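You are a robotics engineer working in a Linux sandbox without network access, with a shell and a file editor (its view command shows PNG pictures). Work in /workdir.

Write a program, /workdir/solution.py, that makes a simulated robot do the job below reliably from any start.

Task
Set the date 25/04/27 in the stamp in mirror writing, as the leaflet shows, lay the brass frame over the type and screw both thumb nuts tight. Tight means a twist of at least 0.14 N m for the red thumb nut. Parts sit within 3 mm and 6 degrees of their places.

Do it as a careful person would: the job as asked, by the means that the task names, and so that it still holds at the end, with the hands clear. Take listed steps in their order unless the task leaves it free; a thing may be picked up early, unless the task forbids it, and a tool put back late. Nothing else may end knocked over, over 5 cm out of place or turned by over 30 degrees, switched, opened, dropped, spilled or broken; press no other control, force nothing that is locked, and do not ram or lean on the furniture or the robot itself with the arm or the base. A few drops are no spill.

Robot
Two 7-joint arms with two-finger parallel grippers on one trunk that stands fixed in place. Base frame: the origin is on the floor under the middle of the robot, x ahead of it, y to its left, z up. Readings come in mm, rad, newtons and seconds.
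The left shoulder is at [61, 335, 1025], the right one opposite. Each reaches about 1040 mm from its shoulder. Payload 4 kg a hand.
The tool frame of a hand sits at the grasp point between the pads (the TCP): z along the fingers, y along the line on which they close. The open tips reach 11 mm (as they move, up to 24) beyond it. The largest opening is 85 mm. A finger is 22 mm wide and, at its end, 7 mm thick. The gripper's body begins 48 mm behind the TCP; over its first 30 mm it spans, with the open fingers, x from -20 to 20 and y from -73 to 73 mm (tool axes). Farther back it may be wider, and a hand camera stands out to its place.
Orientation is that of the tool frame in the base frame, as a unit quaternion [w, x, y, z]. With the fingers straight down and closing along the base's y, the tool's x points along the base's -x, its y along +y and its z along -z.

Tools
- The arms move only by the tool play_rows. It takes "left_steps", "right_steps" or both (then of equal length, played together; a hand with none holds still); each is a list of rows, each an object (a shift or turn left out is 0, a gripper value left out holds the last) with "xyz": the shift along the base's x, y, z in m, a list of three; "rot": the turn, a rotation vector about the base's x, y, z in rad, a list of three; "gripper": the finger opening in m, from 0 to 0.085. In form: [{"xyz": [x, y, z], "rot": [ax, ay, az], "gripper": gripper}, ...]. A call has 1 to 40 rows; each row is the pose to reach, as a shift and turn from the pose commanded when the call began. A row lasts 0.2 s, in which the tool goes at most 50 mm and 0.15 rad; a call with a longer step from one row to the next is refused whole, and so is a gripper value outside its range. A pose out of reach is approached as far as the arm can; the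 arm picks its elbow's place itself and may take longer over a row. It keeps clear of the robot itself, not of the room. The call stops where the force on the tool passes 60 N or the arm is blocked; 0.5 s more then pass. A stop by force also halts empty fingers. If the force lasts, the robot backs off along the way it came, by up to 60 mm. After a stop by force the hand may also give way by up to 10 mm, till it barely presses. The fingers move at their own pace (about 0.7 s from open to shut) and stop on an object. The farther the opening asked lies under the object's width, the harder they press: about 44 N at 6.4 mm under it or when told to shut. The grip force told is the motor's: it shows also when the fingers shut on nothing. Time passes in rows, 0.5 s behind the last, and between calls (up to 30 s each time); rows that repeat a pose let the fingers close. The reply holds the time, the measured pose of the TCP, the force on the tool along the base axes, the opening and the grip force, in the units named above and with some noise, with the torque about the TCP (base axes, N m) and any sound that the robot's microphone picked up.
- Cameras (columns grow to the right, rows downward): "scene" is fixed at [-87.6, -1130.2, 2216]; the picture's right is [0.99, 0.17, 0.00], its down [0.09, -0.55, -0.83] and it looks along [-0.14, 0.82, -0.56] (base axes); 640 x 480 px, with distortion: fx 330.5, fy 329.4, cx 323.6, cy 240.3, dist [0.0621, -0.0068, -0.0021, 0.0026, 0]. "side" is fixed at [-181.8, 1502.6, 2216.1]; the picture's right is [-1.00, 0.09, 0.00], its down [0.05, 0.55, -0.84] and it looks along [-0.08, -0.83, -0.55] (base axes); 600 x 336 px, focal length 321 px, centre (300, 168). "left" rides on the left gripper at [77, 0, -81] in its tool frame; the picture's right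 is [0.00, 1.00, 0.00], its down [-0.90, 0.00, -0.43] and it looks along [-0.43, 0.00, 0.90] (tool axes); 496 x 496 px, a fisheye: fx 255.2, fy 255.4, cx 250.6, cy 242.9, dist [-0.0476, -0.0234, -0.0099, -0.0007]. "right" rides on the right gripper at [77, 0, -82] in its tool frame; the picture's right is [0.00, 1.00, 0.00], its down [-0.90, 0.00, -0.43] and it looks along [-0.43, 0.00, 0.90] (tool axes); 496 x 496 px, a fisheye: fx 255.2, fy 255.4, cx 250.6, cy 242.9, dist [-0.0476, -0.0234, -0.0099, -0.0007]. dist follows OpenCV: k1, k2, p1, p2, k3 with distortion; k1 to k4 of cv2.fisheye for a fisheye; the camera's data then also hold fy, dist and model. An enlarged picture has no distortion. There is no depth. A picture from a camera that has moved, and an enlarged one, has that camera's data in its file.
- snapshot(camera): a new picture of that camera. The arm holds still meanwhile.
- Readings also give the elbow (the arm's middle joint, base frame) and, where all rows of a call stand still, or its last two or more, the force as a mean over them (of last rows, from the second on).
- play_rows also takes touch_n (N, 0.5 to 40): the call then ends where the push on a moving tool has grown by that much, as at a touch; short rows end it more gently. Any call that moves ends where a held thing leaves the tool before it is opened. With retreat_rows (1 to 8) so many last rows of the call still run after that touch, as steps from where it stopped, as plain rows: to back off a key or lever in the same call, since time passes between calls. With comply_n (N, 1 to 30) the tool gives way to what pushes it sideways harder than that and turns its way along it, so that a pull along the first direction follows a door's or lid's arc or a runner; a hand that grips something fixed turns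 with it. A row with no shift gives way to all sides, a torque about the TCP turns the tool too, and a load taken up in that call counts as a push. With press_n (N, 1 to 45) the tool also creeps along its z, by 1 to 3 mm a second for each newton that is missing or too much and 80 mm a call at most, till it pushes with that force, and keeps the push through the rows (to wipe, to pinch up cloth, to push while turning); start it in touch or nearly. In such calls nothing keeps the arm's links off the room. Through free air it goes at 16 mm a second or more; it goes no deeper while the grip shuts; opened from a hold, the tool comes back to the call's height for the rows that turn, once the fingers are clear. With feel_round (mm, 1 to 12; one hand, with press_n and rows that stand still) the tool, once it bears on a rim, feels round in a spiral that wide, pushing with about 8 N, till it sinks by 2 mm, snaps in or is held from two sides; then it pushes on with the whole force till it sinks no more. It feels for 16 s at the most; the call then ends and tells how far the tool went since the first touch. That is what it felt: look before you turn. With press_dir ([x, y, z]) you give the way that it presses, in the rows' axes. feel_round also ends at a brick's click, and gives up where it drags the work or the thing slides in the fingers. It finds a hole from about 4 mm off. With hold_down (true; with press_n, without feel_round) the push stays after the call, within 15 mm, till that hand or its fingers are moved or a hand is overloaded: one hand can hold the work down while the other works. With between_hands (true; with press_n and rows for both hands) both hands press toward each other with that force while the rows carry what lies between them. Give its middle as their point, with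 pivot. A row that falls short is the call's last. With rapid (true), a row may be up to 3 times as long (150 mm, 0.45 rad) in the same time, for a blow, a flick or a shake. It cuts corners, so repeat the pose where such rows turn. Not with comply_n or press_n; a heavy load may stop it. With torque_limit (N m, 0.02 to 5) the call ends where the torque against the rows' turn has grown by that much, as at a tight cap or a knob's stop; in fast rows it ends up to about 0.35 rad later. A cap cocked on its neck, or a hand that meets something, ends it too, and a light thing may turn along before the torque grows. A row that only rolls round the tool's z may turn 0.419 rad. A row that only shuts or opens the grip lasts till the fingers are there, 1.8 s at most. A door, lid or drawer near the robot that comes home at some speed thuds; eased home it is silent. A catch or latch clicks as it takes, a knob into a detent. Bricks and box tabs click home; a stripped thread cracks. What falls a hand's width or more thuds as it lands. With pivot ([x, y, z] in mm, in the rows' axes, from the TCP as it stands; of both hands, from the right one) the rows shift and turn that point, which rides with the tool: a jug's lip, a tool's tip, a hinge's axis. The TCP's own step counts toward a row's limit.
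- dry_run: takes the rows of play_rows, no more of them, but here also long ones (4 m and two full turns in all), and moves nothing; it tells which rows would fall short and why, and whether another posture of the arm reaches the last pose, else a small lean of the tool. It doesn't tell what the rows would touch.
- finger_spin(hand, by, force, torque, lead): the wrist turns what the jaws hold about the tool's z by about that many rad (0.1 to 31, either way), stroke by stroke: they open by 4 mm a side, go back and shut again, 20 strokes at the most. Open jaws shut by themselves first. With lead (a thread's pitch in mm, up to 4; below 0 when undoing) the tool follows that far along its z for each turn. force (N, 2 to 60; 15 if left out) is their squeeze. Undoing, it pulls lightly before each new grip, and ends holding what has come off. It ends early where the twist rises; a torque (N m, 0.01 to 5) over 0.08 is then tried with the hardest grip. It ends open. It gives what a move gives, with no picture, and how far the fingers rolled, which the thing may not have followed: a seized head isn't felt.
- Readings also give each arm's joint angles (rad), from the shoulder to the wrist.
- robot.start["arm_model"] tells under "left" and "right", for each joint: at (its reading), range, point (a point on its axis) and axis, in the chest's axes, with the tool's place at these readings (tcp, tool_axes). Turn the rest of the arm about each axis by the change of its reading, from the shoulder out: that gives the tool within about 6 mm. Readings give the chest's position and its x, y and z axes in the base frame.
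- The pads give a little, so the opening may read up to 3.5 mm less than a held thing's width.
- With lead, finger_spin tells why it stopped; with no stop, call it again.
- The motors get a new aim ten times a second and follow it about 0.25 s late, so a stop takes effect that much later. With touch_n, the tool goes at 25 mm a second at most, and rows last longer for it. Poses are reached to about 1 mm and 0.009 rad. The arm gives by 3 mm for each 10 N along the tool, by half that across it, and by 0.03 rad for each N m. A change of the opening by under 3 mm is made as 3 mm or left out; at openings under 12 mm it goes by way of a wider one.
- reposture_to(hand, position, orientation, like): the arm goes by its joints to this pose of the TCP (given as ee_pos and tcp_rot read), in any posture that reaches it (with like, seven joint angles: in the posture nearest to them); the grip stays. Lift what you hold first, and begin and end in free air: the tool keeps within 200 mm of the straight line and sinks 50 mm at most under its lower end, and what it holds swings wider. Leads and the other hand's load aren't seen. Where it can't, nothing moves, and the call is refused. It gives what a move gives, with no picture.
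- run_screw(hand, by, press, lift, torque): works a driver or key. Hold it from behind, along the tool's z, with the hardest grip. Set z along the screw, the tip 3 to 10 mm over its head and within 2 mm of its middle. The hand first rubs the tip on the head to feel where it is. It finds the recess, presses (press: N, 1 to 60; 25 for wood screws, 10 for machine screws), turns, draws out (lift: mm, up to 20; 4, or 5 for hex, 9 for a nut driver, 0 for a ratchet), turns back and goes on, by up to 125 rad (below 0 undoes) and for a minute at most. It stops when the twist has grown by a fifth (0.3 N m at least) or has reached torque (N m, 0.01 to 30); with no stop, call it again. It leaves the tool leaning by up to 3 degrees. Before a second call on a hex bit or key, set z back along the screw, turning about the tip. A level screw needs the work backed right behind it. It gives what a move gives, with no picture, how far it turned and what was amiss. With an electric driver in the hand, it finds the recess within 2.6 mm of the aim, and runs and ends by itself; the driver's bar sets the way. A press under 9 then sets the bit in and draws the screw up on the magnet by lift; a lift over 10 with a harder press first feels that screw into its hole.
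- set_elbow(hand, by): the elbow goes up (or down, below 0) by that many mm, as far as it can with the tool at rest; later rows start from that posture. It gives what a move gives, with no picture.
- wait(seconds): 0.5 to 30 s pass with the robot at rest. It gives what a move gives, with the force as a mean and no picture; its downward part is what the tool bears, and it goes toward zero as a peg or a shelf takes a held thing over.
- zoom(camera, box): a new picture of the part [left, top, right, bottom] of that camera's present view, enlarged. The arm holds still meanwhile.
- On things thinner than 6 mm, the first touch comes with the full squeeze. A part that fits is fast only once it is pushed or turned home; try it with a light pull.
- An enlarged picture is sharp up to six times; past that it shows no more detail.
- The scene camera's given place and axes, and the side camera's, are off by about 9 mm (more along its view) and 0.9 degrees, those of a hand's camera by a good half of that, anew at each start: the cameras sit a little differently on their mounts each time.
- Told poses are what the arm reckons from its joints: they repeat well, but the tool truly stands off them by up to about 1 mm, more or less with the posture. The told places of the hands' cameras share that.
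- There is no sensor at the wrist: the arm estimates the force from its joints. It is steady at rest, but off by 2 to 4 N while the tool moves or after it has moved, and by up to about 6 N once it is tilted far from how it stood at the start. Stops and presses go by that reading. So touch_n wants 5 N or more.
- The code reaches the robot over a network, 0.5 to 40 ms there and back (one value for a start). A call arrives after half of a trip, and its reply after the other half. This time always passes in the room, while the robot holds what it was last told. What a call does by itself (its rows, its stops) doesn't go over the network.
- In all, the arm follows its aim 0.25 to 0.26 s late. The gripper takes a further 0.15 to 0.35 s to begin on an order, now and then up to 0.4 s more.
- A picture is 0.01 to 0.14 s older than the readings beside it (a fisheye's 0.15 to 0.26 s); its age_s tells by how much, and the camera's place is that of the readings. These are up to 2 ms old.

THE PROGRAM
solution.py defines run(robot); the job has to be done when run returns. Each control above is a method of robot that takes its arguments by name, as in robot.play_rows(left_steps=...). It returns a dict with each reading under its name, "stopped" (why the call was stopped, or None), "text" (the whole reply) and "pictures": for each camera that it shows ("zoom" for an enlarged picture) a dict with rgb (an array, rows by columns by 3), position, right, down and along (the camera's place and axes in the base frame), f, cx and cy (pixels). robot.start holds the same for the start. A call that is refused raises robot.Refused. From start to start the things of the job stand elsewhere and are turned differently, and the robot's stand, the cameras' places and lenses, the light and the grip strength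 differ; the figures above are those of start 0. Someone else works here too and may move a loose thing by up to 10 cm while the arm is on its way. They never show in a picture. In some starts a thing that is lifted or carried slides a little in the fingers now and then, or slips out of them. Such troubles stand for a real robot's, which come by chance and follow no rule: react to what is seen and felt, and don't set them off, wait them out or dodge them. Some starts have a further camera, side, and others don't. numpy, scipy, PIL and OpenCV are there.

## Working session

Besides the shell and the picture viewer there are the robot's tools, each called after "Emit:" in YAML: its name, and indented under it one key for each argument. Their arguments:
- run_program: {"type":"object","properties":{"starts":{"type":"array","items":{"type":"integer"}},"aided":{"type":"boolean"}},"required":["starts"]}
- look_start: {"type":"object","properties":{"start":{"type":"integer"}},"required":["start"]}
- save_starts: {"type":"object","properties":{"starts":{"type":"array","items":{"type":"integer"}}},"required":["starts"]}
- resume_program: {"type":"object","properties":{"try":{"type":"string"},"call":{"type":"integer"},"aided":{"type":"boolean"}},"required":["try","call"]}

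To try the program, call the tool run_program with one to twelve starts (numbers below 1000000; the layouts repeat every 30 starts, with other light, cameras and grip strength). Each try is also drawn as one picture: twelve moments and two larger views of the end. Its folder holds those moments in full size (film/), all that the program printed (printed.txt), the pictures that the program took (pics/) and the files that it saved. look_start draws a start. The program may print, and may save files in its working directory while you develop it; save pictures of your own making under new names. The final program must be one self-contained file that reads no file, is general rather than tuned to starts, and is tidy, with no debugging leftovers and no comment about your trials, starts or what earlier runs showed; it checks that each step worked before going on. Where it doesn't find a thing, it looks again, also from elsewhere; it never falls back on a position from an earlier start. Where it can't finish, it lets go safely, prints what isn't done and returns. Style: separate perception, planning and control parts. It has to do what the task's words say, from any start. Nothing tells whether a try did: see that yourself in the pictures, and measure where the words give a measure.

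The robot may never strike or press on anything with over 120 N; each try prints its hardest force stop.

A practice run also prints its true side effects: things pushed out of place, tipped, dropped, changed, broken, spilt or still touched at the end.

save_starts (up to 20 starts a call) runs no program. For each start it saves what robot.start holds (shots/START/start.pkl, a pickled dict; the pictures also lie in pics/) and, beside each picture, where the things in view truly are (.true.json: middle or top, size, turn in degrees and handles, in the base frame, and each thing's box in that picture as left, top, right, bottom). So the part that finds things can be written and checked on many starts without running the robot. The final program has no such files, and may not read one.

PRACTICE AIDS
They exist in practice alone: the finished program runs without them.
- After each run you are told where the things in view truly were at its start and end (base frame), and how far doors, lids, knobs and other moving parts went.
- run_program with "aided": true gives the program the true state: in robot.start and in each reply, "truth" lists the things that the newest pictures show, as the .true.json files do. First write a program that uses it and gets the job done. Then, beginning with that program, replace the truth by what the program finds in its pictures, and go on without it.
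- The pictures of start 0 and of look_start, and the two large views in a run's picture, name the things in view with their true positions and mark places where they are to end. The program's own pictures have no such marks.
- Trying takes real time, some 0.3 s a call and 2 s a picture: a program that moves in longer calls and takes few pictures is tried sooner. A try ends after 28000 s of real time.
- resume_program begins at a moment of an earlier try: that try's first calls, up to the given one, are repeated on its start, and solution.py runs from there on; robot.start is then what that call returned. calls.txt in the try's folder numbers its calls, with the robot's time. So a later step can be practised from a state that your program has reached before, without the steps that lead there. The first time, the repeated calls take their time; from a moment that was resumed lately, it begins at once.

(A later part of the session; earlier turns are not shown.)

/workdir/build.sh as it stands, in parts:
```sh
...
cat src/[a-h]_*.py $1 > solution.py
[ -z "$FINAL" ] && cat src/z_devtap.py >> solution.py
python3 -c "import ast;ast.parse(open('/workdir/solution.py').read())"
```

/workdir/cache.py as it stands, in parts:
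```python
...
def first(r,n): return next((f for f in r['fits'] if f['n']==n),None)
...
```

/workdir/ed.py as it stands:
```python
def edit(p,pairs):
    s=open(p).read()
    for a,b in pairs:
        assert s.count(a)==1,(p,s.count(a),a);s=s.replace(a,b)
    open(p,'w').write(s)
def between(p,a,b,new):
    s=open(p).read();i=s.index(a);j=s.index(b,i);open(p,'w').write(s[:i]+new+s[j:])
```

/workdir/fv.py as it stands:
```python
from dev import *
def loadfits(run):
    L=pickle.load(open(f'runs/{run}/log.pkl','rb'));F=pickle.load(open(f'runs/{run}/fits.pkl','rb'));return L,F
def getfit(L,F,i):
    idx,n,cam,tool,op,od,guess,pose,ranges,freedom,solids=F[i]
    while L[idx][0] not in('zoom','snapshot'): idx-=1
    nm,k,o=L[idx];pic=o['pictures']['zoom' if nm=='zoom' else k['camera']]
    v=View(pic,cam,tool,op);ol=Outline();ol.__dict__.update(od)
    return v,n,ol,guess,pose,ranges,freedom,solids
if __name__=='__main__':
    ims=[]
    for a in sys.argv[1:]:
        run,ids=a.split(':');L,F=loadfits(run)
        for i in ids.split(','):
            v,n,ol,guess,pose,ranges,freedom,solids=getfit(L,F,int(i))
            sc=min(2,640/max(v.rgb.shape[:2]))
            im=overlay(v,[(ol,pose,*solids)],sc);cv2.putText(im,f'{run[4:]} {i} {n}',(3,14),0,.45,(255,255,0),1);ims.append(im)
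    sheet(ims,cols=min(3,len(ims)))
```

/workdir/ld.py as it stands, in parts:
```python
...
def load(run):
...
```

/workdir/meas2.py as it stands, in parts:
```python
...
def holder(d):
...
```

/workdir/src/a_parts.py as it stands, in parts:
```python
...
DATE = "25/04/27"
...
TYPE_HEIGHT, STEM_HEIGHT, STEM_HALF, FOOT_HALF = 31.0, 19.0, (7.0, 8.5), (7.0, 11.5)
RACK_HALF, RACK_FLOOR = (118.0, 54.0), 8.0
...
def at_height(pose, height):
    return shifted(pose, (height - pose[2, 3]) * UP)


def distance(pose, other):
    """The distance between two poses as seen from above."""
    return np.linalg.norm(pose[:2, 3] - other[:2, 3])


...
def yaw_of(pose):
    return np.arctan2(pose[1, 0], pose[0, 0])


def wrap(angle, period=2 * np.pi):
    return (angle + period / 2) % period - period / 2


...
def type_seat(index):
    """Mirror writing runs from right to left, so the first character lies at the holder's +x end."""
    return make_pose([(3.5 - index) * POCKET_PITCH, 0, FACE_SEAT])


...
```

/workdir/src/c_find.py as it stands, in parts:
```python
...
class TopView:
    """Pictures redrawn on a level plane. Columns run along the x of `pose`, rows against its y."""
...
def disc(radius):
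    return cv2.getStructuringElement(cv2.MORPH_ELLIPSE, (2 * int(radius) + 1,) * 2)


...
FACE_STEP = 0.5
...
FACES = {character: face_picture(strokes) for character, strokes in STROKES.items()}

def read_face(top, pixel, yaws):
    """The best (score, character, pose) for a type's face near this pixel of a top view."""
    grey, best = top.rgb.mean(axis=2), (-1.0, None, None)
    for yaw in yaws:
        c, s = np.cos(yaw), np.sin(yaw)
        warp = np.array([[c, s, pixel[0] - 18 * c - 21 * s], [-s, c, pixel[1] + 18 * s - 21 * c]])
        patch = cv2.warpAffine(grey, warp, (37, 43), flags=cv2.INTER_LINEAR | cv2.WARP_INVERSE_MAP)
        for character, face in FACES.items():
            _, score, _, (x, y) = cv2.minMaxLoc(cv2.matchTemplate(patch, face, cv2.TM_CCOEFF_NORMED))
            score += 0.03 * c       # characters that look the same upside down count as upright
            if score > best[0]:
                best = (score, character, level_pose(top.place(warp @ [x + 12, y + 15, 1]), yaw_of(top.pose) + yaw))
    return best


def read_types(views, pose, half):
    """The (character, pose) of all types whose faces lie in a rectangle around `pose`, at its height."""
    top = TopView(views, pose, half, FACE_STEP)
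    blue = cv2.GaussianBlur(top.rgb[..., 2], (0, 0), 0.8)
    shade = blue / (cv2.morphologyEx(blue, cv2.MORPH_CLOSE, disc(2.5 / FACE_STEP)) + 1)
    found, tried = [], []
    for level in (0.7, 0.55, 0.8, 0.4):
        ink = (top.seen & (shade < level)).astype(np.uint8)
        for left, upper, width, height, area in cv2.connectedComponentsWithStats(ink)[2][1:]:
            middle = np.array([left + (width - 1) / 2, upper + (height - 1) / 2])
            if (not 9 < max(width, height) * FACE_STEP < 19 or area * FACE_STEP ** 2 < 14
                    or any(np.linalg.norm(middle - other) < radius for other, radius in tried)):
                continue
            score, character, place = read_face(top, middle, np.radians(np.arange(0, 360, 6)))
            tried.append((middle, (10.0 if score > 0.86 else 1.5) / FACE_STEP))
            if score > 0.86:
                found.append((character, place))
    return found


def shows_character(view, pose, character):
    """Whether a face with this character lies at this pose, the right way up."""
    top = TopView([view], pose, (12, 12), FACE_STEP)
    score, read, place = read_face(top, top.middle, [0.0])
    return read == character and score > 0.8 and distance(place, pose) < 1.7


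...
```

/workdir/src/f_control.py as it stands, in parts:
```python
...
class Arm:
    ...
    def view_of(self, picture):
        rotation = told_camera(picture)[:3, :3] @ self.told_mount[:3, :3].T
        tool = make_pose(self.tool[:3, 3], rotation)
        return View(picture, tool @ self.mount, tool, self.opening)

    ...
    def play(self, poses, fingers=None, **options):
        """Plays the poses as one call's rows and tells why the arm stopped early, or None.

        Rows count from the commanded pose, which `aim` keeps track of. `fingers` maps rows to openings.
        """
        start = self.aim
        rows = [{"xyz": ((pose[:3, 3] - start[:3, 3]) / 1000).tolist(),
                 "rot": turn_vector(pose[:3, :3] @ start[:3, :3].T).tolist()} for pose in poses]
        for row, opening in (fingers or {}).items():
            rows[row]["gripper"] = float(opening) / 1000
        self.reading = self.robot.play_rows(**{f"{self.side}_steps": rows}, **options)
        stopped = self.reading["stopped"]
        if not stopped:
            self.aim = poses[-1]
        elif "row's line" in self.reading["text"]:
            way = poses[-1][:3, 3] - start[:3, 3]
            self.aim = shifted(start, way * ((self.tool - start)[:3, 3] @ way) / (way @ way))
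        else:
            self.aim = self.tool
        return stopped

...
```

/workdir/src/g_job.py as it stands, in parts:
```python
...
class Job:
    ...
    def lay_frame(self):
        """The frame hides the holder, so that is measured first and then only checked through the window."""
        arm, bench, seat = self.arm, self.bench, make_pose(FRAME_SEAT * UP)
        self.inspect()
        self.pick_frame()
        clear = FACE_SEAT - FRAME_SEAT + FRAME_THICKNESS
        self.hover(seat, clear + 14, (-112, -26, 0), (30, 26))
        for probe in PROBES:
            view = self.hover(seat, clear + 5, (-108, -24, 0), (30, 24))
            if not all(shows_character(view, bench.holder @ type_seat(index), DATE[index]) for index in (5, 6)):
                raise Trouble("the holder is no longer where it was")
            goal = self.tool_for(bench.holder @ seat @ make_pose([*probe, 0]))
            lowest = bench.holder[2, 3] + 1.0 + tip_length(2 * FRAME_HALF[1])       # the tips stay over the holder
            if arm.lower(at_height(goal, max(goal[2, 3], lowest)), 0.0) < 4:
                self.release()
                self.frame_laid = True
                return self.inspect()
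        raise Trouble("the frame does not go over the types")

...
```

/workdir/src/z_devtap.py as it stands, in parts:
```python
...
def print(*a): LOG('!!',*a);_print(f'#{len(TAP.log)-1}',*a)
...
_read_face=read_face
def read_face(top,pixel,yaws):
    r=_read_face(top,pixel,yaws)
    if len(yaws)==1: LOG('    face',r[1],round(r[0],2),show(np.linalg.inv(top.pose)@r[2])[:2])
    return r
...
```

View /workdir/pics/m.png

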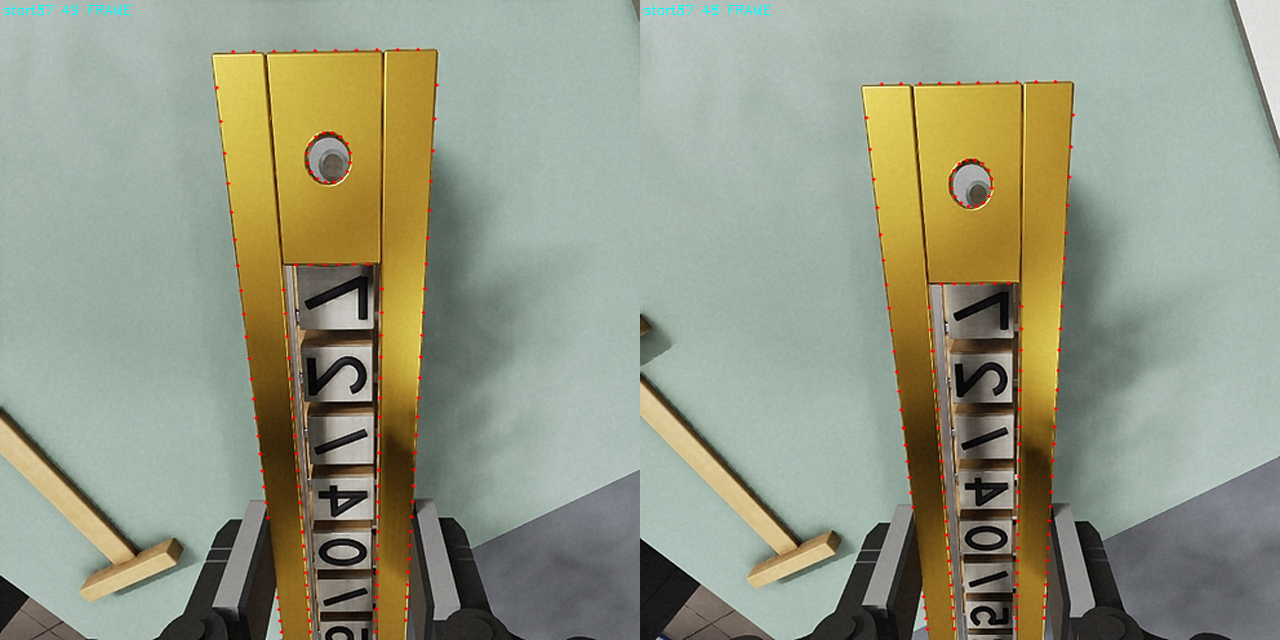

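```bash
cd /workdir && cat > t30.py <<'E'
from fv import *
def rf(top,mode):
    grey=top.rgb.mean(axis=2)
    if mode: grey=grey/(cv2.GaussianBlur(cv2.morphologyEx(grey,cv2.MORPH_CLOSE,disc(mode/FACE_STEP)),(0,0),1.0)+1)
    pixel=top.middle;warp=np.array([[1,0,pixel[0]-18],[0,1,pixel[1]-21]],float)
    patch=cv2.warpAffine(grey,warp,(37,43),flags=cv2.INTER_LINEAR|cv2.WARP_INVERSE_MAP)
    return {c:cv2.minMaxLoc(cv2.matchTemplate(patch,f,cv2.TM_CCOEFF_NORMED))[1]+.03 for c,f in FACES.items()}
R={}
for run in sys.argv[1:]:
    L,F=loadfits(run);holder=None;done=set()
    for i,f in enumerate(F):
        if f[1]=='STAMP': holder=f[7];od=f[5];n=len(od['boxes'])
        kind=None
        if f[1]=='FRAME' and holder is not None and distance(f[7],holder)<4: kind,idx='window',range(2,8)
        if f[1]=='STAMP' and n>=18 and f[2][2,3]-holder[2,3]>150 and f[4]>80 and f[8][0]<3: kind,idx='wide',range(8)
        if not kind: continue
        v=getfit(L,F,i)[0]
        for k in idx:
            top=TopView([v],holder@type_seat(k),(12,12),FACE_STEP)
            for mode in(0,1.5,2.5):
                s=rf(top,mode);R.setdefault((kind,k,mode),[]).append((s[DATE[k]],s[DATE[k]]-max(x for c,x in s.items() if c!=DATE[k])))
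for kind,k in sorted({k[:2] for k in R}):
    print(kind,k,DATE[k],len(R[kind,k,0]),*['| min %.2f med %.2f margin %.2f'%(np.min(np.array(R[kind,k,m])[:,0]),np.median(np.array(R[kind,k,m])[:,0]),np.min(np.array(R[kind,k,m])[:,1])) for m in(0,1.5,2.5)])
E
python3 t30.py 019_start8{2,3,4,5,6,7,8,9} 016_start8{0,1}; sed -n '/^> pick_frame/,/^> put_nut_on/p' runs/019_start83/log.txt | grep -v face | sed -e 's/ j=\[[^]]*\]//' -e "s/play_rows //" | cut -c1-220
```

```text
wide 0 2 64 | min 0.09 med 0.97 margin -0.36 | min 0.09 med 0.96 margin -0.35 | min 0.09 med 0.97 margin -0.35
wide 1 5 64 | min 0.02 med 0.98 margin -0.31 | min 0.13 med 0.98 margin -0.47 | min 0.15 med 0.98 margin -0.47
wide 2 / 64 | min 0.06 med 1.00 margin -0.39 | min 0.06 med 1.00 margin -0.40 | min 0.06 med 1.00 margin -0.39
wide 3 0 64 | min 0.03 med 0.99 margin -0.40 | min 0.03 med 0.99 margin -0.39 | min 0.03 med 0.99 margin -0.38
wide 4 4 64 | min 0.15 med 0.98 margin -0.20 | min 0.16 med 0.93 margin -0.21 | min 0.15 med 0.98 margin -0.13
wide 5 / 64 | min 0.03 med 1.00 margin -0.39 | min 0.03 med 1.00 margin -0.44 | min 0.03 med 1.00 margin -0.39
wide 6 2 64 | min -0.01 med 0.97 margin -0.28 | min 0.12 med 0.96 margin -0.31 | min 0.02 med 0.97 margin -0.27
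wide 7 7 64 | min -0.07 med 0.98 margin -0.33 | min -0.06 med 0.97 margin -0.28 | min -0.05 med 0.97 margin -0.27
window 2 / 33 | min 0.83 med 0.98 margin 0.09 | min 0.97 med 1.00 margin 0.14 | min 0.97 med 1.00 margin 0.13
window 3 0 33 | min 0.92 med 0.96 margin 0.24 | min 0.96 med 0.99 margin 0.27 | min 0.97 med 0.99 margin 0.28
window 4 4 33 | min 0.88 med 0.95 margin 0.27 | min 0.90 med 0.94 margin 0.31 | min 0.96 med 0.99 margin 0.26
window 5 / 33 | min 0.64 med 0.92 margin -0.10 | min 0.95 med 1.00 margin 0.14 | min 0.83 med 1.00 margin 0.07
window 6 2 33 | min 0.73 med 0.93 margin 0.10 | min 0.93 med 0.97 margin 0.28 | min 0.93 med 0.97 margin 0.28
window 7 7 33 | min 0.56 med 0.75 margin -0.01 | min 0.87 med 0.96 margin 0.09 | min 0.83 med 0.96 margin 0.08
> pick_frame []
  #130 t=176.6 {'right_steps': 12} p=[398.4, -494.4, 796.2] F=[0.3, 0.1, -0.5] T=[-0.11, 0.12, 0.06] w=45.1 g=0.1 
  #131 zoom {'camera': 'right', 'box': [203, 70, 302, 323]}
    fit55 FRAME [ 398.09 -495.57  735.23    0.      0.   -129.57] d [ 1.03  0.81  0.23  0.    0.   -0.27] q=0.82 n=154
  #132 t=179.4 {'right_steps': 11, 'touch_n': 14.0} p=[398.0, -495.6, 746.6] F=[0.4, 1.2, -0.6] T=[-0.21, 0.13, 0.2] w=45.1 g=0.0 
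  #133 t=181.2 {'right_steps': 1} p=[398.2, -495.6, 746.8] F=[0.1, 1.1, -1.2] T=[-0.14, 0.07, 0.12] w=36.0 g=37.4 
> hover [33.0]
  #134 t=184.9 {'right_steps': 16} p=[685.3, -403.9, 806.1] F=[0.5, 1.2, -3.1] T=[-0.12, 0.2, 0.02] w=36.0 g=37.4 
  #135 zoom {'camera': 'right', 'box': [187, 53, 323, 344]}
    fit56 FRAME [ 685.33 -403.78  794.22    0.26    0.08 -153.53] d [-0.11 -0.12 -0.31  0.17 -0.07 -0.09] q=0.85 n=123
> hover [24.0]
  #136 t=186.1 {'right_steps': 3} p=[684.8, -404.5, 798.0] F=[1.1, 1.0, -2.5] T=[-0.24, 0.23, 0.06] w=36.0 g=38.0 
  #137 zoom {'camera': 'right', 'box': [191, 60, 317, 342]}
    fit57 FRAME [ 684.81 -404.21  786.04    0.34    0.03 -153.64] d [-0.05 -0.16 -0.07  0.06 -0.06 -0.14] q=0.90 n=121
> lower [0.0]
  #138 t=188.8 {'right_steps': 15, 'touch_n': 7.0} p=[685.4, -404.5, 791.6] F=[1.3, 1.2, -0.4] T=[-0.15, 0.25, 0.16] w=36.0 g=38.9 stopped in row 10 (right hand): the force on the tool changed by as much as was asked; th
< lower 13.363110862040003
> hover [24.0]
  #139 t=189.9 {'right_steps': 3} p=[685.0, -404.5, 796.8] F=[1.1, 0.5, -2.2] T=[-0.13, 0.23, 0.03] w=36.0 g=37.4 
  #140 zoom {'camera': 'right', 'box': [191, 60, 318, 344]}
    fit58 FRAME [ 684.99 -404.11  785.01   -0.05   -0.11 -153.69] d [-0.03  0.01  0.16  0.1  -0.11 -0.03] q=0.86 n=121
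> lower [0.0]
  #141 t=192.6 {'right_steps': 15, 'touch_n': 7.0} p=[685.2, -404.6, 791.4] F=[1.0, 1.2, -0.2] T=[-0.1, 0.26, 0.05] w=36.0 g=37.8 stopped in row 10 (right hand): the force on the tool changed by as much as was asked; the
< lower 13.163110862039957
> hover [24.0]
  #142 t=193.7 {'right_steps': 3} p=[684.8, -404.8, 796.9] F=[0.8, 0.9, -2.8] T=[-0.2, 0.18, 0.05] w=36.0 g=37.9 
  #143 zoom {'camera': 'right', 'box': [193, 59, 319, 344]}
    fit59 FRAME [ 684.83 -404.35  785.04    0.01    0.3  -153.17] d [ 0.02 -0.02 -0.07  0.15  0.    0.01] q=0.90 n=121
> lower [0.0]
  #144 t=196.4 {'right_steps': 15, 'touch_n': 7.0} p=[684.5, -404.6, 791.4] F=[1.3, 0.9, -2.7] T=[0.06, 0.26, 0.11] w=36.0 g=38.1 stopped in row 10 (right hand): the force on the tool changed by as much as was asked; the
< lower 13.163110862039957
> hover [24.0]
  #145 t=197.5 {'right_steps': 3} p=[684.4, -404.8, 797.6] F=[0.8, 1.1, -2.9] T=[-0.11, 0.13, 0.01] w=36.0 g=38.1 
  #146 zoom {'camera': 'right', 'box': [193, 58, 319, 342]}
    fit60 FRAME [ 684.52 -404.35  785.64   -0.06   -0.06 -153.18] d [-0.16  0.05 -0.1  -0.06  0.02  0.03] q=0.92 n=121
> lower [0.0]
  #147 t=201.1 {'right_steps': 15, 'touch_n': 7.0} p=[685.1, -404.4, 777.9] F=[0.2, 0.2, -2.8] T=[0.03, 0.1, 0.19] w=35.5 g=37.7 
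< lower -0.3368891379600427
  #148 t=202.2 {'right_steps': 1} p=[685.3, -404.4, 778.3] F=[0.8, 0.3, -0.8] T=[-0.09, 0.12, 0.08] w=46.1 g=0.0 
> inspect []
> look_at_holder []
  #149 t=203.5 {'right_steps': 4} p=[684.9, -404.4, 839.3] F=[1.0, 1.0, -0.4] T=[-0.06, 0.19, 0.02] w=85.1 g=0.0 
  #150 zoom {'camera': 'right', 'box': [197, 72, 307, 362]}
    fit61 STAMP [ 685.25 -404.05  753.96   -0.      0.   -153.52] d [-0.31  0.17 -0.12 -0.    0.   -0.02] q=0.95 n=374
    fit62 STAMP [ 685.26 -404.05  753.96   -0.      0.   -153.53] d [-0.01 -0.   -0.   -0.    0.   -0.  ] q=0.94 n=374
> next_step []
> put_nut_on [1]
```

```bash
cd /workdir && cat > /tmp/e.py <<'E'
from ed import *
edit('src/c_find.py',[
('''def read_face(top, pixel, yaws):
    """The best (score, character, pose) for a type's face near this pixel of a top view."""
    grey, best = top.rgb.mean(axis=2), (-1.0, None, None)
''','''def evened(grey, stroke):
    """Each pixel's brightness relative to the ground round it; this takes shadows out and keeps dark strokes."""
    ground = cv2.morphologyEx(grey, cv2.MORPH_CLOSE, disc(stroke / FACE_STEP))
    return grey / (cv2.GaussianBlur(ground, (0, 0), 1.0) + 1)


def read_face(top, pixel, yaws):
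    """The best (score, character, pose) for a type's face near this pixel of a top view."""
    grey, best = evened(top.rgb.mean(axis=2), 2.0), (-1.0, None, None)
'''),
('''    blue = cv2.GaussianBlur(top.rgb[..., 2], (0, 0), 0.8)
    shade = blue / (cv2.morphologyEx(blue, cv2.MORPH_CLOSE, disc(2.5 / FACE_STEP)) + 1)
''','''    shade = evened(cv2.GaussianBlur(top.rgb[..., 2], (0, 0), 0.8), 2.5)
''')])
edit('src/g_job.py',[
('''            if not all(shows_character(view, bench.holder @ type_seat(index), DATE[index]) for index in (5, 6)):
''','''            if sum(shows_character(view, bench.holder @ type_seat(index), DATE[index]) for index in range(3, 8)) < 3:
''')])
E
python3 /tmp/e.py; cat > t31.py <<'E'
# read_types on all recorded rack views
from fv import *
import re
for run in sys.argv[1:]:
    L,F=loadfits(run);S=pickle.load(open(f'runs/{run}/states.pkl','rb'))
    s=[s for s in S if s[1]=='set_type'][0];A,B=s[3],s[4]
    zs=[i for i in range(s[0]+1,len(L)) if L[i][0]=='zoom'][:2]
    arm=Arm.__new__(Arm);arm.__dict__.update(A);arm.reading=L[zs[0]-1][2]
    views=[arm.view_of(L[i][2]['pictures']['zoom']) for i in zs]
    faces=at_height(B['rack'],B['mat'][2,3]+RACK_FLOOR+TYPE_HEIGHT)
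    T=read_types(views,faces,RACK_HALF);top=TopView(views,faces,RACK_HALF,FACE_STEP)
    print(run,''.join(sorted(c for c,p in T)),np.array([read_face(top,top.pixel(p[:3,3]),[yaw_of(p)-yaw_of(faces)])[0] for c,p in T]).min().round(2),np.degrees([abs(wrap(yaw_of(p)-yaw_of(faces))) for c,p in T]).max().round())
E
python3 t31.py 019_start8{2,3,4,5,6,7,8,9} 016_start8{0,1}; grep -c SLID runs/019_*/log.txt; for s in 82 83 84 85 86 88 89; do grep '^< lower' runs/019_start$s/log.txt | awk '{printf "%.1f ",$3}'; echo; done
```

```text
019_start82 //012234578 0.98 0.0
019_start83 ////012234578 0.92 66.0
019_start84 ///012234578 0.88 24.0
019_start85 //012234578 0.99 0.0
019_start86 //012234578 0.99 0.0
019_start87 //012234578 0.97 0.0
019_start88 //012234578 0.98 0.0
019_start89 //012234578 0.97 0.0
016_start80 //012234578 0.99 0.0
016_start81 ////012234578 0.9 24.0
runs/019_start82/log.txt:0
runs/019_start83/log.txt:0
runs/019_start84/log.txt:1
runs/019_start85/log.txt:0
runs/019_start86/log.txt:1
runs/019_start87/log.txt:1
runs/019_start88/log.txt:1
runs/019_start89/log.txt:1
0.1 -0.1 8.2 -0.2 -0.5 -0.3 -0.4 -0.4 7.4 -0.9 -1.2 -0.3 -0.2 -0.0 
0.1 7.3 -0.3 0.3 -0.1 0.1 -0.3 -0.6 -0.5 7.5 -0.9 13.4 13.2 13.2 -0.3 -0.3 -0.5 
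-0.3 -0.0 0.2 -0.3 0.0 -0.4 0.0 -0.2 -0.2 0.7 0.4 
0.3 -0.3 -0.7 -0.4 -0.2 -0.3 -0.2 -0.7 -1.1 -0.4 0.2 -0.2 0.0 
-0.7 -0.4 7.8 6.7 -0.2 -0.3 8.2 -0.1 0.3 -0.4 -0.4 0.0 0.3 0.0 0.3 0.0 
-0.5 -0.4 -0.4 -0.2 -0.4 0.1 -1.0 -0.6 -0.3 -0.0 -0.0 
-0.6 -0.5 -0.6 -0.4 0.8 -0.4 -1.0 -0.5 -0.3 -0.3 -0.6 
```

```bash
cd /workdir && cat > /tmp/e.py <<'E'
from ed import *
edit('src/c_find.py',[
('''def read_face(top, pixel, yaws):
    """The best (score, character, pose) for a type's face near this pixel of a top view."""
    grey, best = evened(top.rgb.mean(axis=2), 2.0), (-1.0, None, None)
''','''def read_face(top, grey, pixel, yaws):
    """The best (score, character, pose) for a type's face near this pixel of a top view in grey."""
    best = (-1.0, None, None)
'''),
('''    found, tried = [], []
''','''    grey, found, tried = top.rgb.mean(axis=2), [], []
'''),
("read_face(top, middle, np.radians","read_face(top, grey, middle, np.radians"),
("read_face(top, top.middle, [0.0])","read_face(top, evened(top.rgb.mean(axis=2), 2.0), top.middle, [0.0])"),
])
edit('src/z_devtap.py',[("def read_face(top,pixel,yaws):\n    r=_read_face(top,pixel,yaws)","def read_face(top,grey,pixel,yaws):\n    r=_read_face(top,grey,pixel,yaws)")])
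edit('t31.py',[("read_face(top,top.pixel","read_face(top,top.rgb.mean(2),top.pixel")])
E
python3 /tmp/e.py; python3 t31.py 019_start8{2,3,4,5,6,7,8,9} 016_start8{0,1}
cat > t32.py <<'E'
# false positives of shows_character on empty pockets
from fv import *
for run in sys.argv[1:]:
    L,F=loadfits(run);out=[]
    for i,f in enumerate(F):
        if f[1]=='STAMP' and f[4]>80 and len(f[5]['boxes'])==2:
            v=getfit(L,F,i)[0];sc=[]
            for k in range(8):
                top=TopView([v],f[7]@type_seat(k),(12,12),FACE_STEP);s,c,p=read_face(top,evened(top.rgb.mean(2),2.),top.middle,[0.]);sc.append((round(s,2),c))
            out.append(max(sc))
    print(run,out)
E
python3 t32.py 019_start8{2,3,4,5,6,7,8,9} 016_start8{0,1}; grep -B3 -A3 SLID runs/019_start8[4-9]/log.txt | grep -E 'SLID' | cut -c1-170
```

```text
019_start82 //012234578 0.98 0.0
019_start83 //012234578 0.99 0.0
019_start84 //012234578 0.97 0.0
019_start85 //012234578 0.99 0.0
019_start86 //012234578 0.99 0.0
019_start87 //012234578 0.97 0.0
019_start88 //012234578 0.98 0.0
019_start89 //012234578 0.97 0.0
016_start80 //012234578 0.99 0.0
016_start81 ///012234578 0.91 24.0
019_start82 [(np.float64(0.49), '7'), (np.float64(0.49), '7'), (np.float64(0.54), '7'), (np.float64(0.52), '7')]
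019_start83 [(np.float64(0.55), '1'), (np.float64(0.55), '1'), (np.float64(0.49), '7'), (np.float64(0.49), '7')]
019_start84 [(np.float64(0.49), '7'), (np.float64(0.49), '7')]
019_start85 [(np.float64(0.53), '1'), (np.float64(0.54), '7'), (np.float64(0.5), '7'), (np.float64(0.49), '7')]
019_start86 [(np.float64(0.55), '1'), (np.float64(0.55), '1')]
019_start87 [(np.float64(0.49), '1'), (np.float64(0.49), '1'), (np.float64(0.46), '2'), (np.float64(0.46), '2')]
019_start88 [(np.float64(0.55), '1'), (np.float64(0.55), '1')]
019_start89 [(np.float64(0.64), '1'), (np.float64(0.62), '1')]
016_start80 [(np.float64(0.53), '1'), (np.float64(0.53), '1')]
016_start81 [(np.float64(0.48), '2'), (np.float64(0.47), '2'), (np.float64(0.49), '7'), (np.float64(0.49), '7')]
runs/019_start84/log.txt:    fit18 TYPE [ 623.94 -539.43  811.09   -0.19    0.14 -140.38] d [-0.07  0.05 -0.97  0.04  0.08 -0.03] q=0.97 n=66 SLID
runs/019_start86/log.txt:    fit83 NUT [716.53 297.26 807.12  -0.18  -0.02 -85.42] d [-0.05  0.2   1.29  0.    0.    0.  ] q=0.97 n=62 SLID
runs/019_start87/log.txt:    fit93 FRAME [ 684.49   30.24  793.56    0.01    0.74 -123.68] d [-0.08 -0.13 -0.54 -0.06  0.76 -0.08] q=0.90 n=128 SLID
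runs/019_start88/log.txt:    fit33 TYPE [ 550.05 -520.61  811.05   -0.08   -0.44 -153.57] d [ 0.02  0.23 -1.34 -0.01 -0.14 -0.01] q=0.85 n=75 SLID
runs/019_start89/log.txt:    fit45 FRAME [ 600.9  -436.08  796.47    0.2    -0.4  -136.36] d [-0.08  0.04  1.22  0.09 -0.26 -0.03] q=0.84 n=116 SLID
```

```bash
cd /workdir && cat > /tmp/e.py <<'E'
from ed import *
edit('src/c_find.py',[
('''                found.append((character, place))
    return found
''','''                found.append((score, character, place))
    return [entry[1:] for entry in sorted(found, key=lambda entry: -entry[0])]
'''),
('''of all types whose faces lie in a rectangle around `pose`, at its height."""''','''of all types with faces in a rectangle around `pose`, the clearest first."""''')])
E
python3 /tmp/e.py; grep -l 'left the tool' runs/*/log.txt; for f in $(grep -l 'left the tool' runs/*/log.txt); do grep -B3 -m2 'left the tool' $f | grep '#' | sed -e 's/ j=\[[^]]*\]//' | cut -c1-230; done; python3 - <<'E'
import pickle,numpy as np
for r in('011_start71','019_start85'):
    L=pickle.load(open(f'/workdir/runs/{r}/log.pkl','rb'))
    for n,k,o in L:
        if n=='play_rows' and o['stopped'] and 'left the tool' in o['stopped']:
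            print([np.round(np.array(x['xyz'])*1000).tolist() for x in list(k.values())[0]][:8]);print(o['text'])
E
grep -h dry_run -A3 runs/*/log.txt | head -20
```

```text
runs/011_start71/log.txt
runs/012_start68/log.txt
runs/012_start70/log.txt
runs/019_start85/log.txt
  #42 t=56.4 play_rows {'left_steps': 1} p=[291.2, 575.2, 768.8] F=[0.2, 0.8, 1.2] T=[-0.11, 0.16, 0.01] w=16.6 g=39.6 
  #43 t=58.2 play_rows {'left_steps': 12} p=[392.3, 558.7, 834.8] F=[-0.7, 0.8, 2.2] T=[-0.08, -0.07, -0.03] w=0.0 g=32.3 stopped in row 7 (left hand): the held thing left the tool; the commanded pose is now the measured one
  #161 t=239.6 play_rows {'left_steps': 21} p=[662.2, -32.3, 837.9] F=[1.0, -2.3, 0.0] T=[0.46, 0.15, 0.01] w=0.0 g=24.2 heard: thud stopped in row 21 (left hand): the held thing left the tool; the commanded pose is now the measur
  #395 t=800.0 play_rows {'right_steps': 12} p=[664.4, -407.7, 791.9] F=[-0.5, -0.3, 0.5] T=[-0.04, -0.2, 0.24] w=20.4 g=35.5 
  #396 t=801.1 play_rows {'right_steps': 15, 'torque_limit': 0.28} p=[664.7, -407.9, 787.4] F=[-1.2, -0.4, -1.1] T=[-0.04, -0.26, 0.11] w=0.0 g=29.3 stopped in row 3 (right hand): the held thing left the tool; the commanded pose i
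  #125 t=170.2 play_rows {'left_steps': 11, 'touch_n': 14.0} p=[601.5, 46.7, 746.6] F=[0.0, 0.2, -0.4] T=[0.0, 0.03, 0.02] w=45.1 g=0.0 
  #126 t=171.9 play_rows {'left_steps': 1} p=[601.5, 46.7, 746.9] F=[0.0, 0.3, -0.4] T=[-0.02, -0.02, -0.01] w=36.0 g=39.1 
  #127 t=173.0 play_rows {'left_steps': 16} p=[601.7, 46.8, 831.1] F=[0.3, -1.2, -1.2] T=[0.09, 0.1, 0.01] w=12.5 g=1.6 stopped in row 4 (left hand): the held thing left the tool; the commanded pose is now the measured one
[[0.0, 0.0, 33.0], [0.0, 0.0, 66.0], [0.0, 0.0, 66.0], [33.0, -5.0, 66.0], [67.0, -11.0, 66.0], [100.0, -16.0, 66.0], [134.0, -21.0, 66.0], [167.0, -27.0, 66.0]]
time_s: 58.2
left_ee_pos: [392.3, 558.7, 834.8]
left_tcp_rot: [-0.001, 0.386, 0.923, 0.0]
left_wrist_force: [-0.7, 0.8, 2.2]
left_ft_torque: [-0.08, -0.07, -0.03]
left_gripper_width: 0.0
left_gripper_force: 32.3
left_joint angles: [-0.672, 0.524, -0.093, 1.948, 0.075, 0.677, -1.815]
left_elbow: [220.8, 465.0, 1390.0]
right_ee_pos: [263.3, -109.2, 1075.3]
right_tcp_rot: [0.0, 0.0, 1.0, 0.001]
right_wrist_force: [1.4, 0.0, -1.1]
right_ft_torque: [-0.13, 0.24, 0.03]
right_gripper_width: 85.1
right_gripper_force: 0.1
right_joint angles: [0.789, -0.019, -0.033, 1.785, -0.002, 1.375, 2.321]
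right_elbow: [57.9, -339.9, 1444.9]
left joints allow a turn about the tool's z of: [5.934, -2.443]
chest position: [-0.1, 0.1, 1025.0]
chest axes: [[1.0, -0.0001, 0.0], [0.0001, 1.0, 0.0], [0.0, 0.0, 1.0]]
stopped in row 7 (left hand): the held thing left the tool; the commanded pose is now the measured one
[[0.0, 0.0, 28.0], [0.0, 0.0, 56.0], [0.0, 0.0, 84.0], [0.0, 0.0, 84.0], [16.0, 34.0, 84.0], [32.0, 69.0, 84.0], [48.0, 103.0, 84.0], [64.0, 138.0, 84.0]]
time_s: 173.0
left_ee_pos: [601.7, 46.8, 831.1]
left_tcp_rot: [0.0, 0.809, 0.588, 0.001]
left_wrist_force: [0.3, -1.2, -1.2]
left_ft_torque: [0.09, 0.1, 0.01]
left_gripper_width: 12.5
left_gripper_force: 1.6
left_joint angles: [0.588, 0.909, 0.229, 1.145, -0.199, 1.108, -1.613]
left_elbow: [339.9, 150.2, 1282.0]
right_ee_pos: [332.5, -454.1, 1074.4]
right_tcp_rot: [0.001, 0.566, 0.825, -0.001]
right_wrist_force: [0.3, 0.4, 1.2]
right_ft_torque: [0.0, 0.22, 0.01]
right_gripper_width: 85.2
right_gripper_force: 0.1
right_joint angles: [0.093, -0.04, 0.504, 1.803, 0.021, 1.372, 2.347]
right_elbow: [46.9, -337.0, 1445.0]
left joints allow a turn about the tool's z of: [5.411, -1.745]
chest position: [0.1, 0.1, 1024.8]
chest axes: [[1.0, 0.0, 0.0], [0.0, 1.0, 0.0], [0.0, 0.0, 1.0]]
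stopped in row 4 (left hand): the held thing left the tool; the commanded pose is now the measured one
```

```bash
cd /workdir && ls && wc -l src/*.py && cat build.sh && cat src/a_parts.py
```

```text
build.sh
cache
cache.py
cal11.npy
cal11b.npy
ctx.sh
dev.py
ed.py
exp
exp1.py
exp2.py
exp3.py
explib.py
fv.py
glyphs.pkl
lay.py
lay2.py
ld.py
mats.pkl
meas.py
meas2.py
meas3.py
meas4.py
meas5.py
mkresume.py
mont.py
pics
reach.py
runs
shots
solution.py
src
src_012
start0
t1.py
t10.py
t11.py
t12.py
t13.py
t14.py
t15.py
t16.py
t17.py
t18.py
t19.py
t2.py
t20.py
t21.py
t22.py
t23.py
t24.py
t25.py
t26.py
t27.py
t28.py
t29.py
t3.py
t30.py
t31.py
t32.py
t4.py
t5.py
t6.py
t7.py
t8.py
t9.py
tab.py
tw.sh
zm.py
  121 src/a_parts.py
  416 src/b_fit.py
  216 src/c_find.py
  300 src/e_plan.py
  130 src/f_control.py
  496 src/g_job.py
   75 src/z_devtap.py
 1754 total
#!/bin/bash
# build.sh [experiment file]; FINAL=1 leaves out the logging tap
cd /workdir
cat src/[a-h]_*.py $1 > solution.py
[ -z "$FINAL" ] && cat src/z_devtap.py >> solution.py
python3 -c "import ast;ast.parse(open('/workdir/solution.py').read())"
"""Sets a date in a stamp in mirror writing, lays the clamp frame on and tightens both thumb nuts.

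The file has five parts: dimensions, perception, planning, control and the job's steps.
Lengths are in mm and angles in rad. A pose is a 4 x 4 matrix in the robot's base frame.
"""
import cv2
import numpy as np
from scipy.spatial.transform import Rotation

# ======================================================================================
# Dimensions and geometry
# ======================================================================================

DATE = "25/04/27"
TABLE_HEIGHT = 720.0      # nominal; the height that counts is measured
MAT_HALF = (299.0, 168.0)     # the part of the green mat that lies free in front of the leaflet
BESIDE_MAT = 170.0        # the table goes on to the right of the mat

# Each part's origin is the middle of its top face, with x along its row or its length.
HOLDER_HEIGHT, HOLDER_HALF = 33.6, (104.0, 22.0)
POCKET_PITCH, POCKET_HALF, POCKET_DEPTH = 18.0, (7.57, 12.03), 9.5
STUD_X, STUD_HEIGHT = 89.0, 17.45
TYPE_HEIGHT, STEM_HEIGHT, STEM_HALF, FOOT_HALF = 31.0, 19.0, (7.0, 8.5), (7.0, 11.5)
RACK_HALF, RACK_FLOOR = (118.0, 54.0), 8.0
FRAME_HALF, FRAME_THICKNESS, WINDOW_HALF = (104.0, 18.0), 5.0, (71.5, 9.5)
REST_HALF, REST_HEIGHT = (64.0, 25.0), 10.0
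NUT_RADIUS, NUT_HEIGHT, THREAD_PITCH = 10.5, 12.0, 1.0
NUT_FLAT = np.pi / 4      # between the pads a nut behaves like an octagon

# Heights of the parts' top faces over the holder's, once they are in place.
FACE_SEAT = TYPE_HEIGHT - POCKET_DEPTH
FRAME_SEAT = FACE_SEAT - STEM_HEIGHT + FRAME_THICKNESS
NUT_SEAT = FRAME_SEAT + NUT_HEIGHT
THREAD_START = NUT_SEAT + 5.5

FULL_OPENING = 85.0
UP = np.array([0.0, 0.0, 1.0])
FINGERS_DOWN = np.diag([-1.0, 1.0, -1.0])


def tip_length(opening):
    """How far the finger tips reach beyond the TCP; they swing on 57.5 mm links."""
    return np.sqrt(57.5 ** 2 - (opening / 2 - 5.6) ** 2) - 33.0


def make_pose(position, rotation=np.eye(3)):
    pose = np.eye(4)
    pose[:3, :3], pose[:3, 3] = rotation, position
    return pose


def turn(vector):
    return Rotation.from_rotvec(vector).as_matrix()


def turn_vector(rotation):
    return Rotation.from_matrix(rotation).as_rotvec()


def level_pose(position, yaw=0.0):
    return make_pose(position, turn(UP * yaw))


def nudge(delta):
    """The pose for a shift (first three values) and a turn (last three)."""
    return make_pose(delta[:3], turn(delta[3:]))


def difference(pose, other):
    """The nudge that takes `pose` to `other`, in the axes of `pose`."""
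    between = np.linalg.inv(pose) @ other
    return np.r_[between[:3, 3], turn_vector(between[:3, :3])]


def shifted(pose, by):
    return make_pose(pose[:3, 3] + by, pose[:3, :3])


def at_height(pose, height):
    return shifted(pose, (height - pose[2, 3]) * UP)


def distance(pose, other):
    """The distance between two poses as seen from above."""
    return np.linalg.norm(pose[:2, 3] - other[:2, 3])


def transform(pose, points):
    return np.asarray(points, float) @ pose[:3, :3].T + pose[:3, 3]


def yaw_of(pose):
    return np.arctan2(pose[1, 0], pose[0, 0])


def wrap(angle, period=2 * np.pi):
    return (angle + period / 2) % period - period / 2


def heading(yaw):
    return np.array([np.cos(yaw), np.sin(yaw), 0.0])


def box_corners(low, high):
    return np.array([[x, y, z] for x in (low[0], high[0]) for y in (low[1], high[1])
                     for z in (low[2], high[2])], float)


def type_seat(index):
    """Mirror writing runs from right to left, so the first character lies at the holder's +x end."""
    return make_pose([(3.5 - index) * POCKET_PITCH, 0, FACE_SEAT])


def nut_seat(end, height=NUT_SEAT):
    return make_pose([end * STUD_X, 0, height])


class Trouble(Exception):
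    """A step did not work out."""
```

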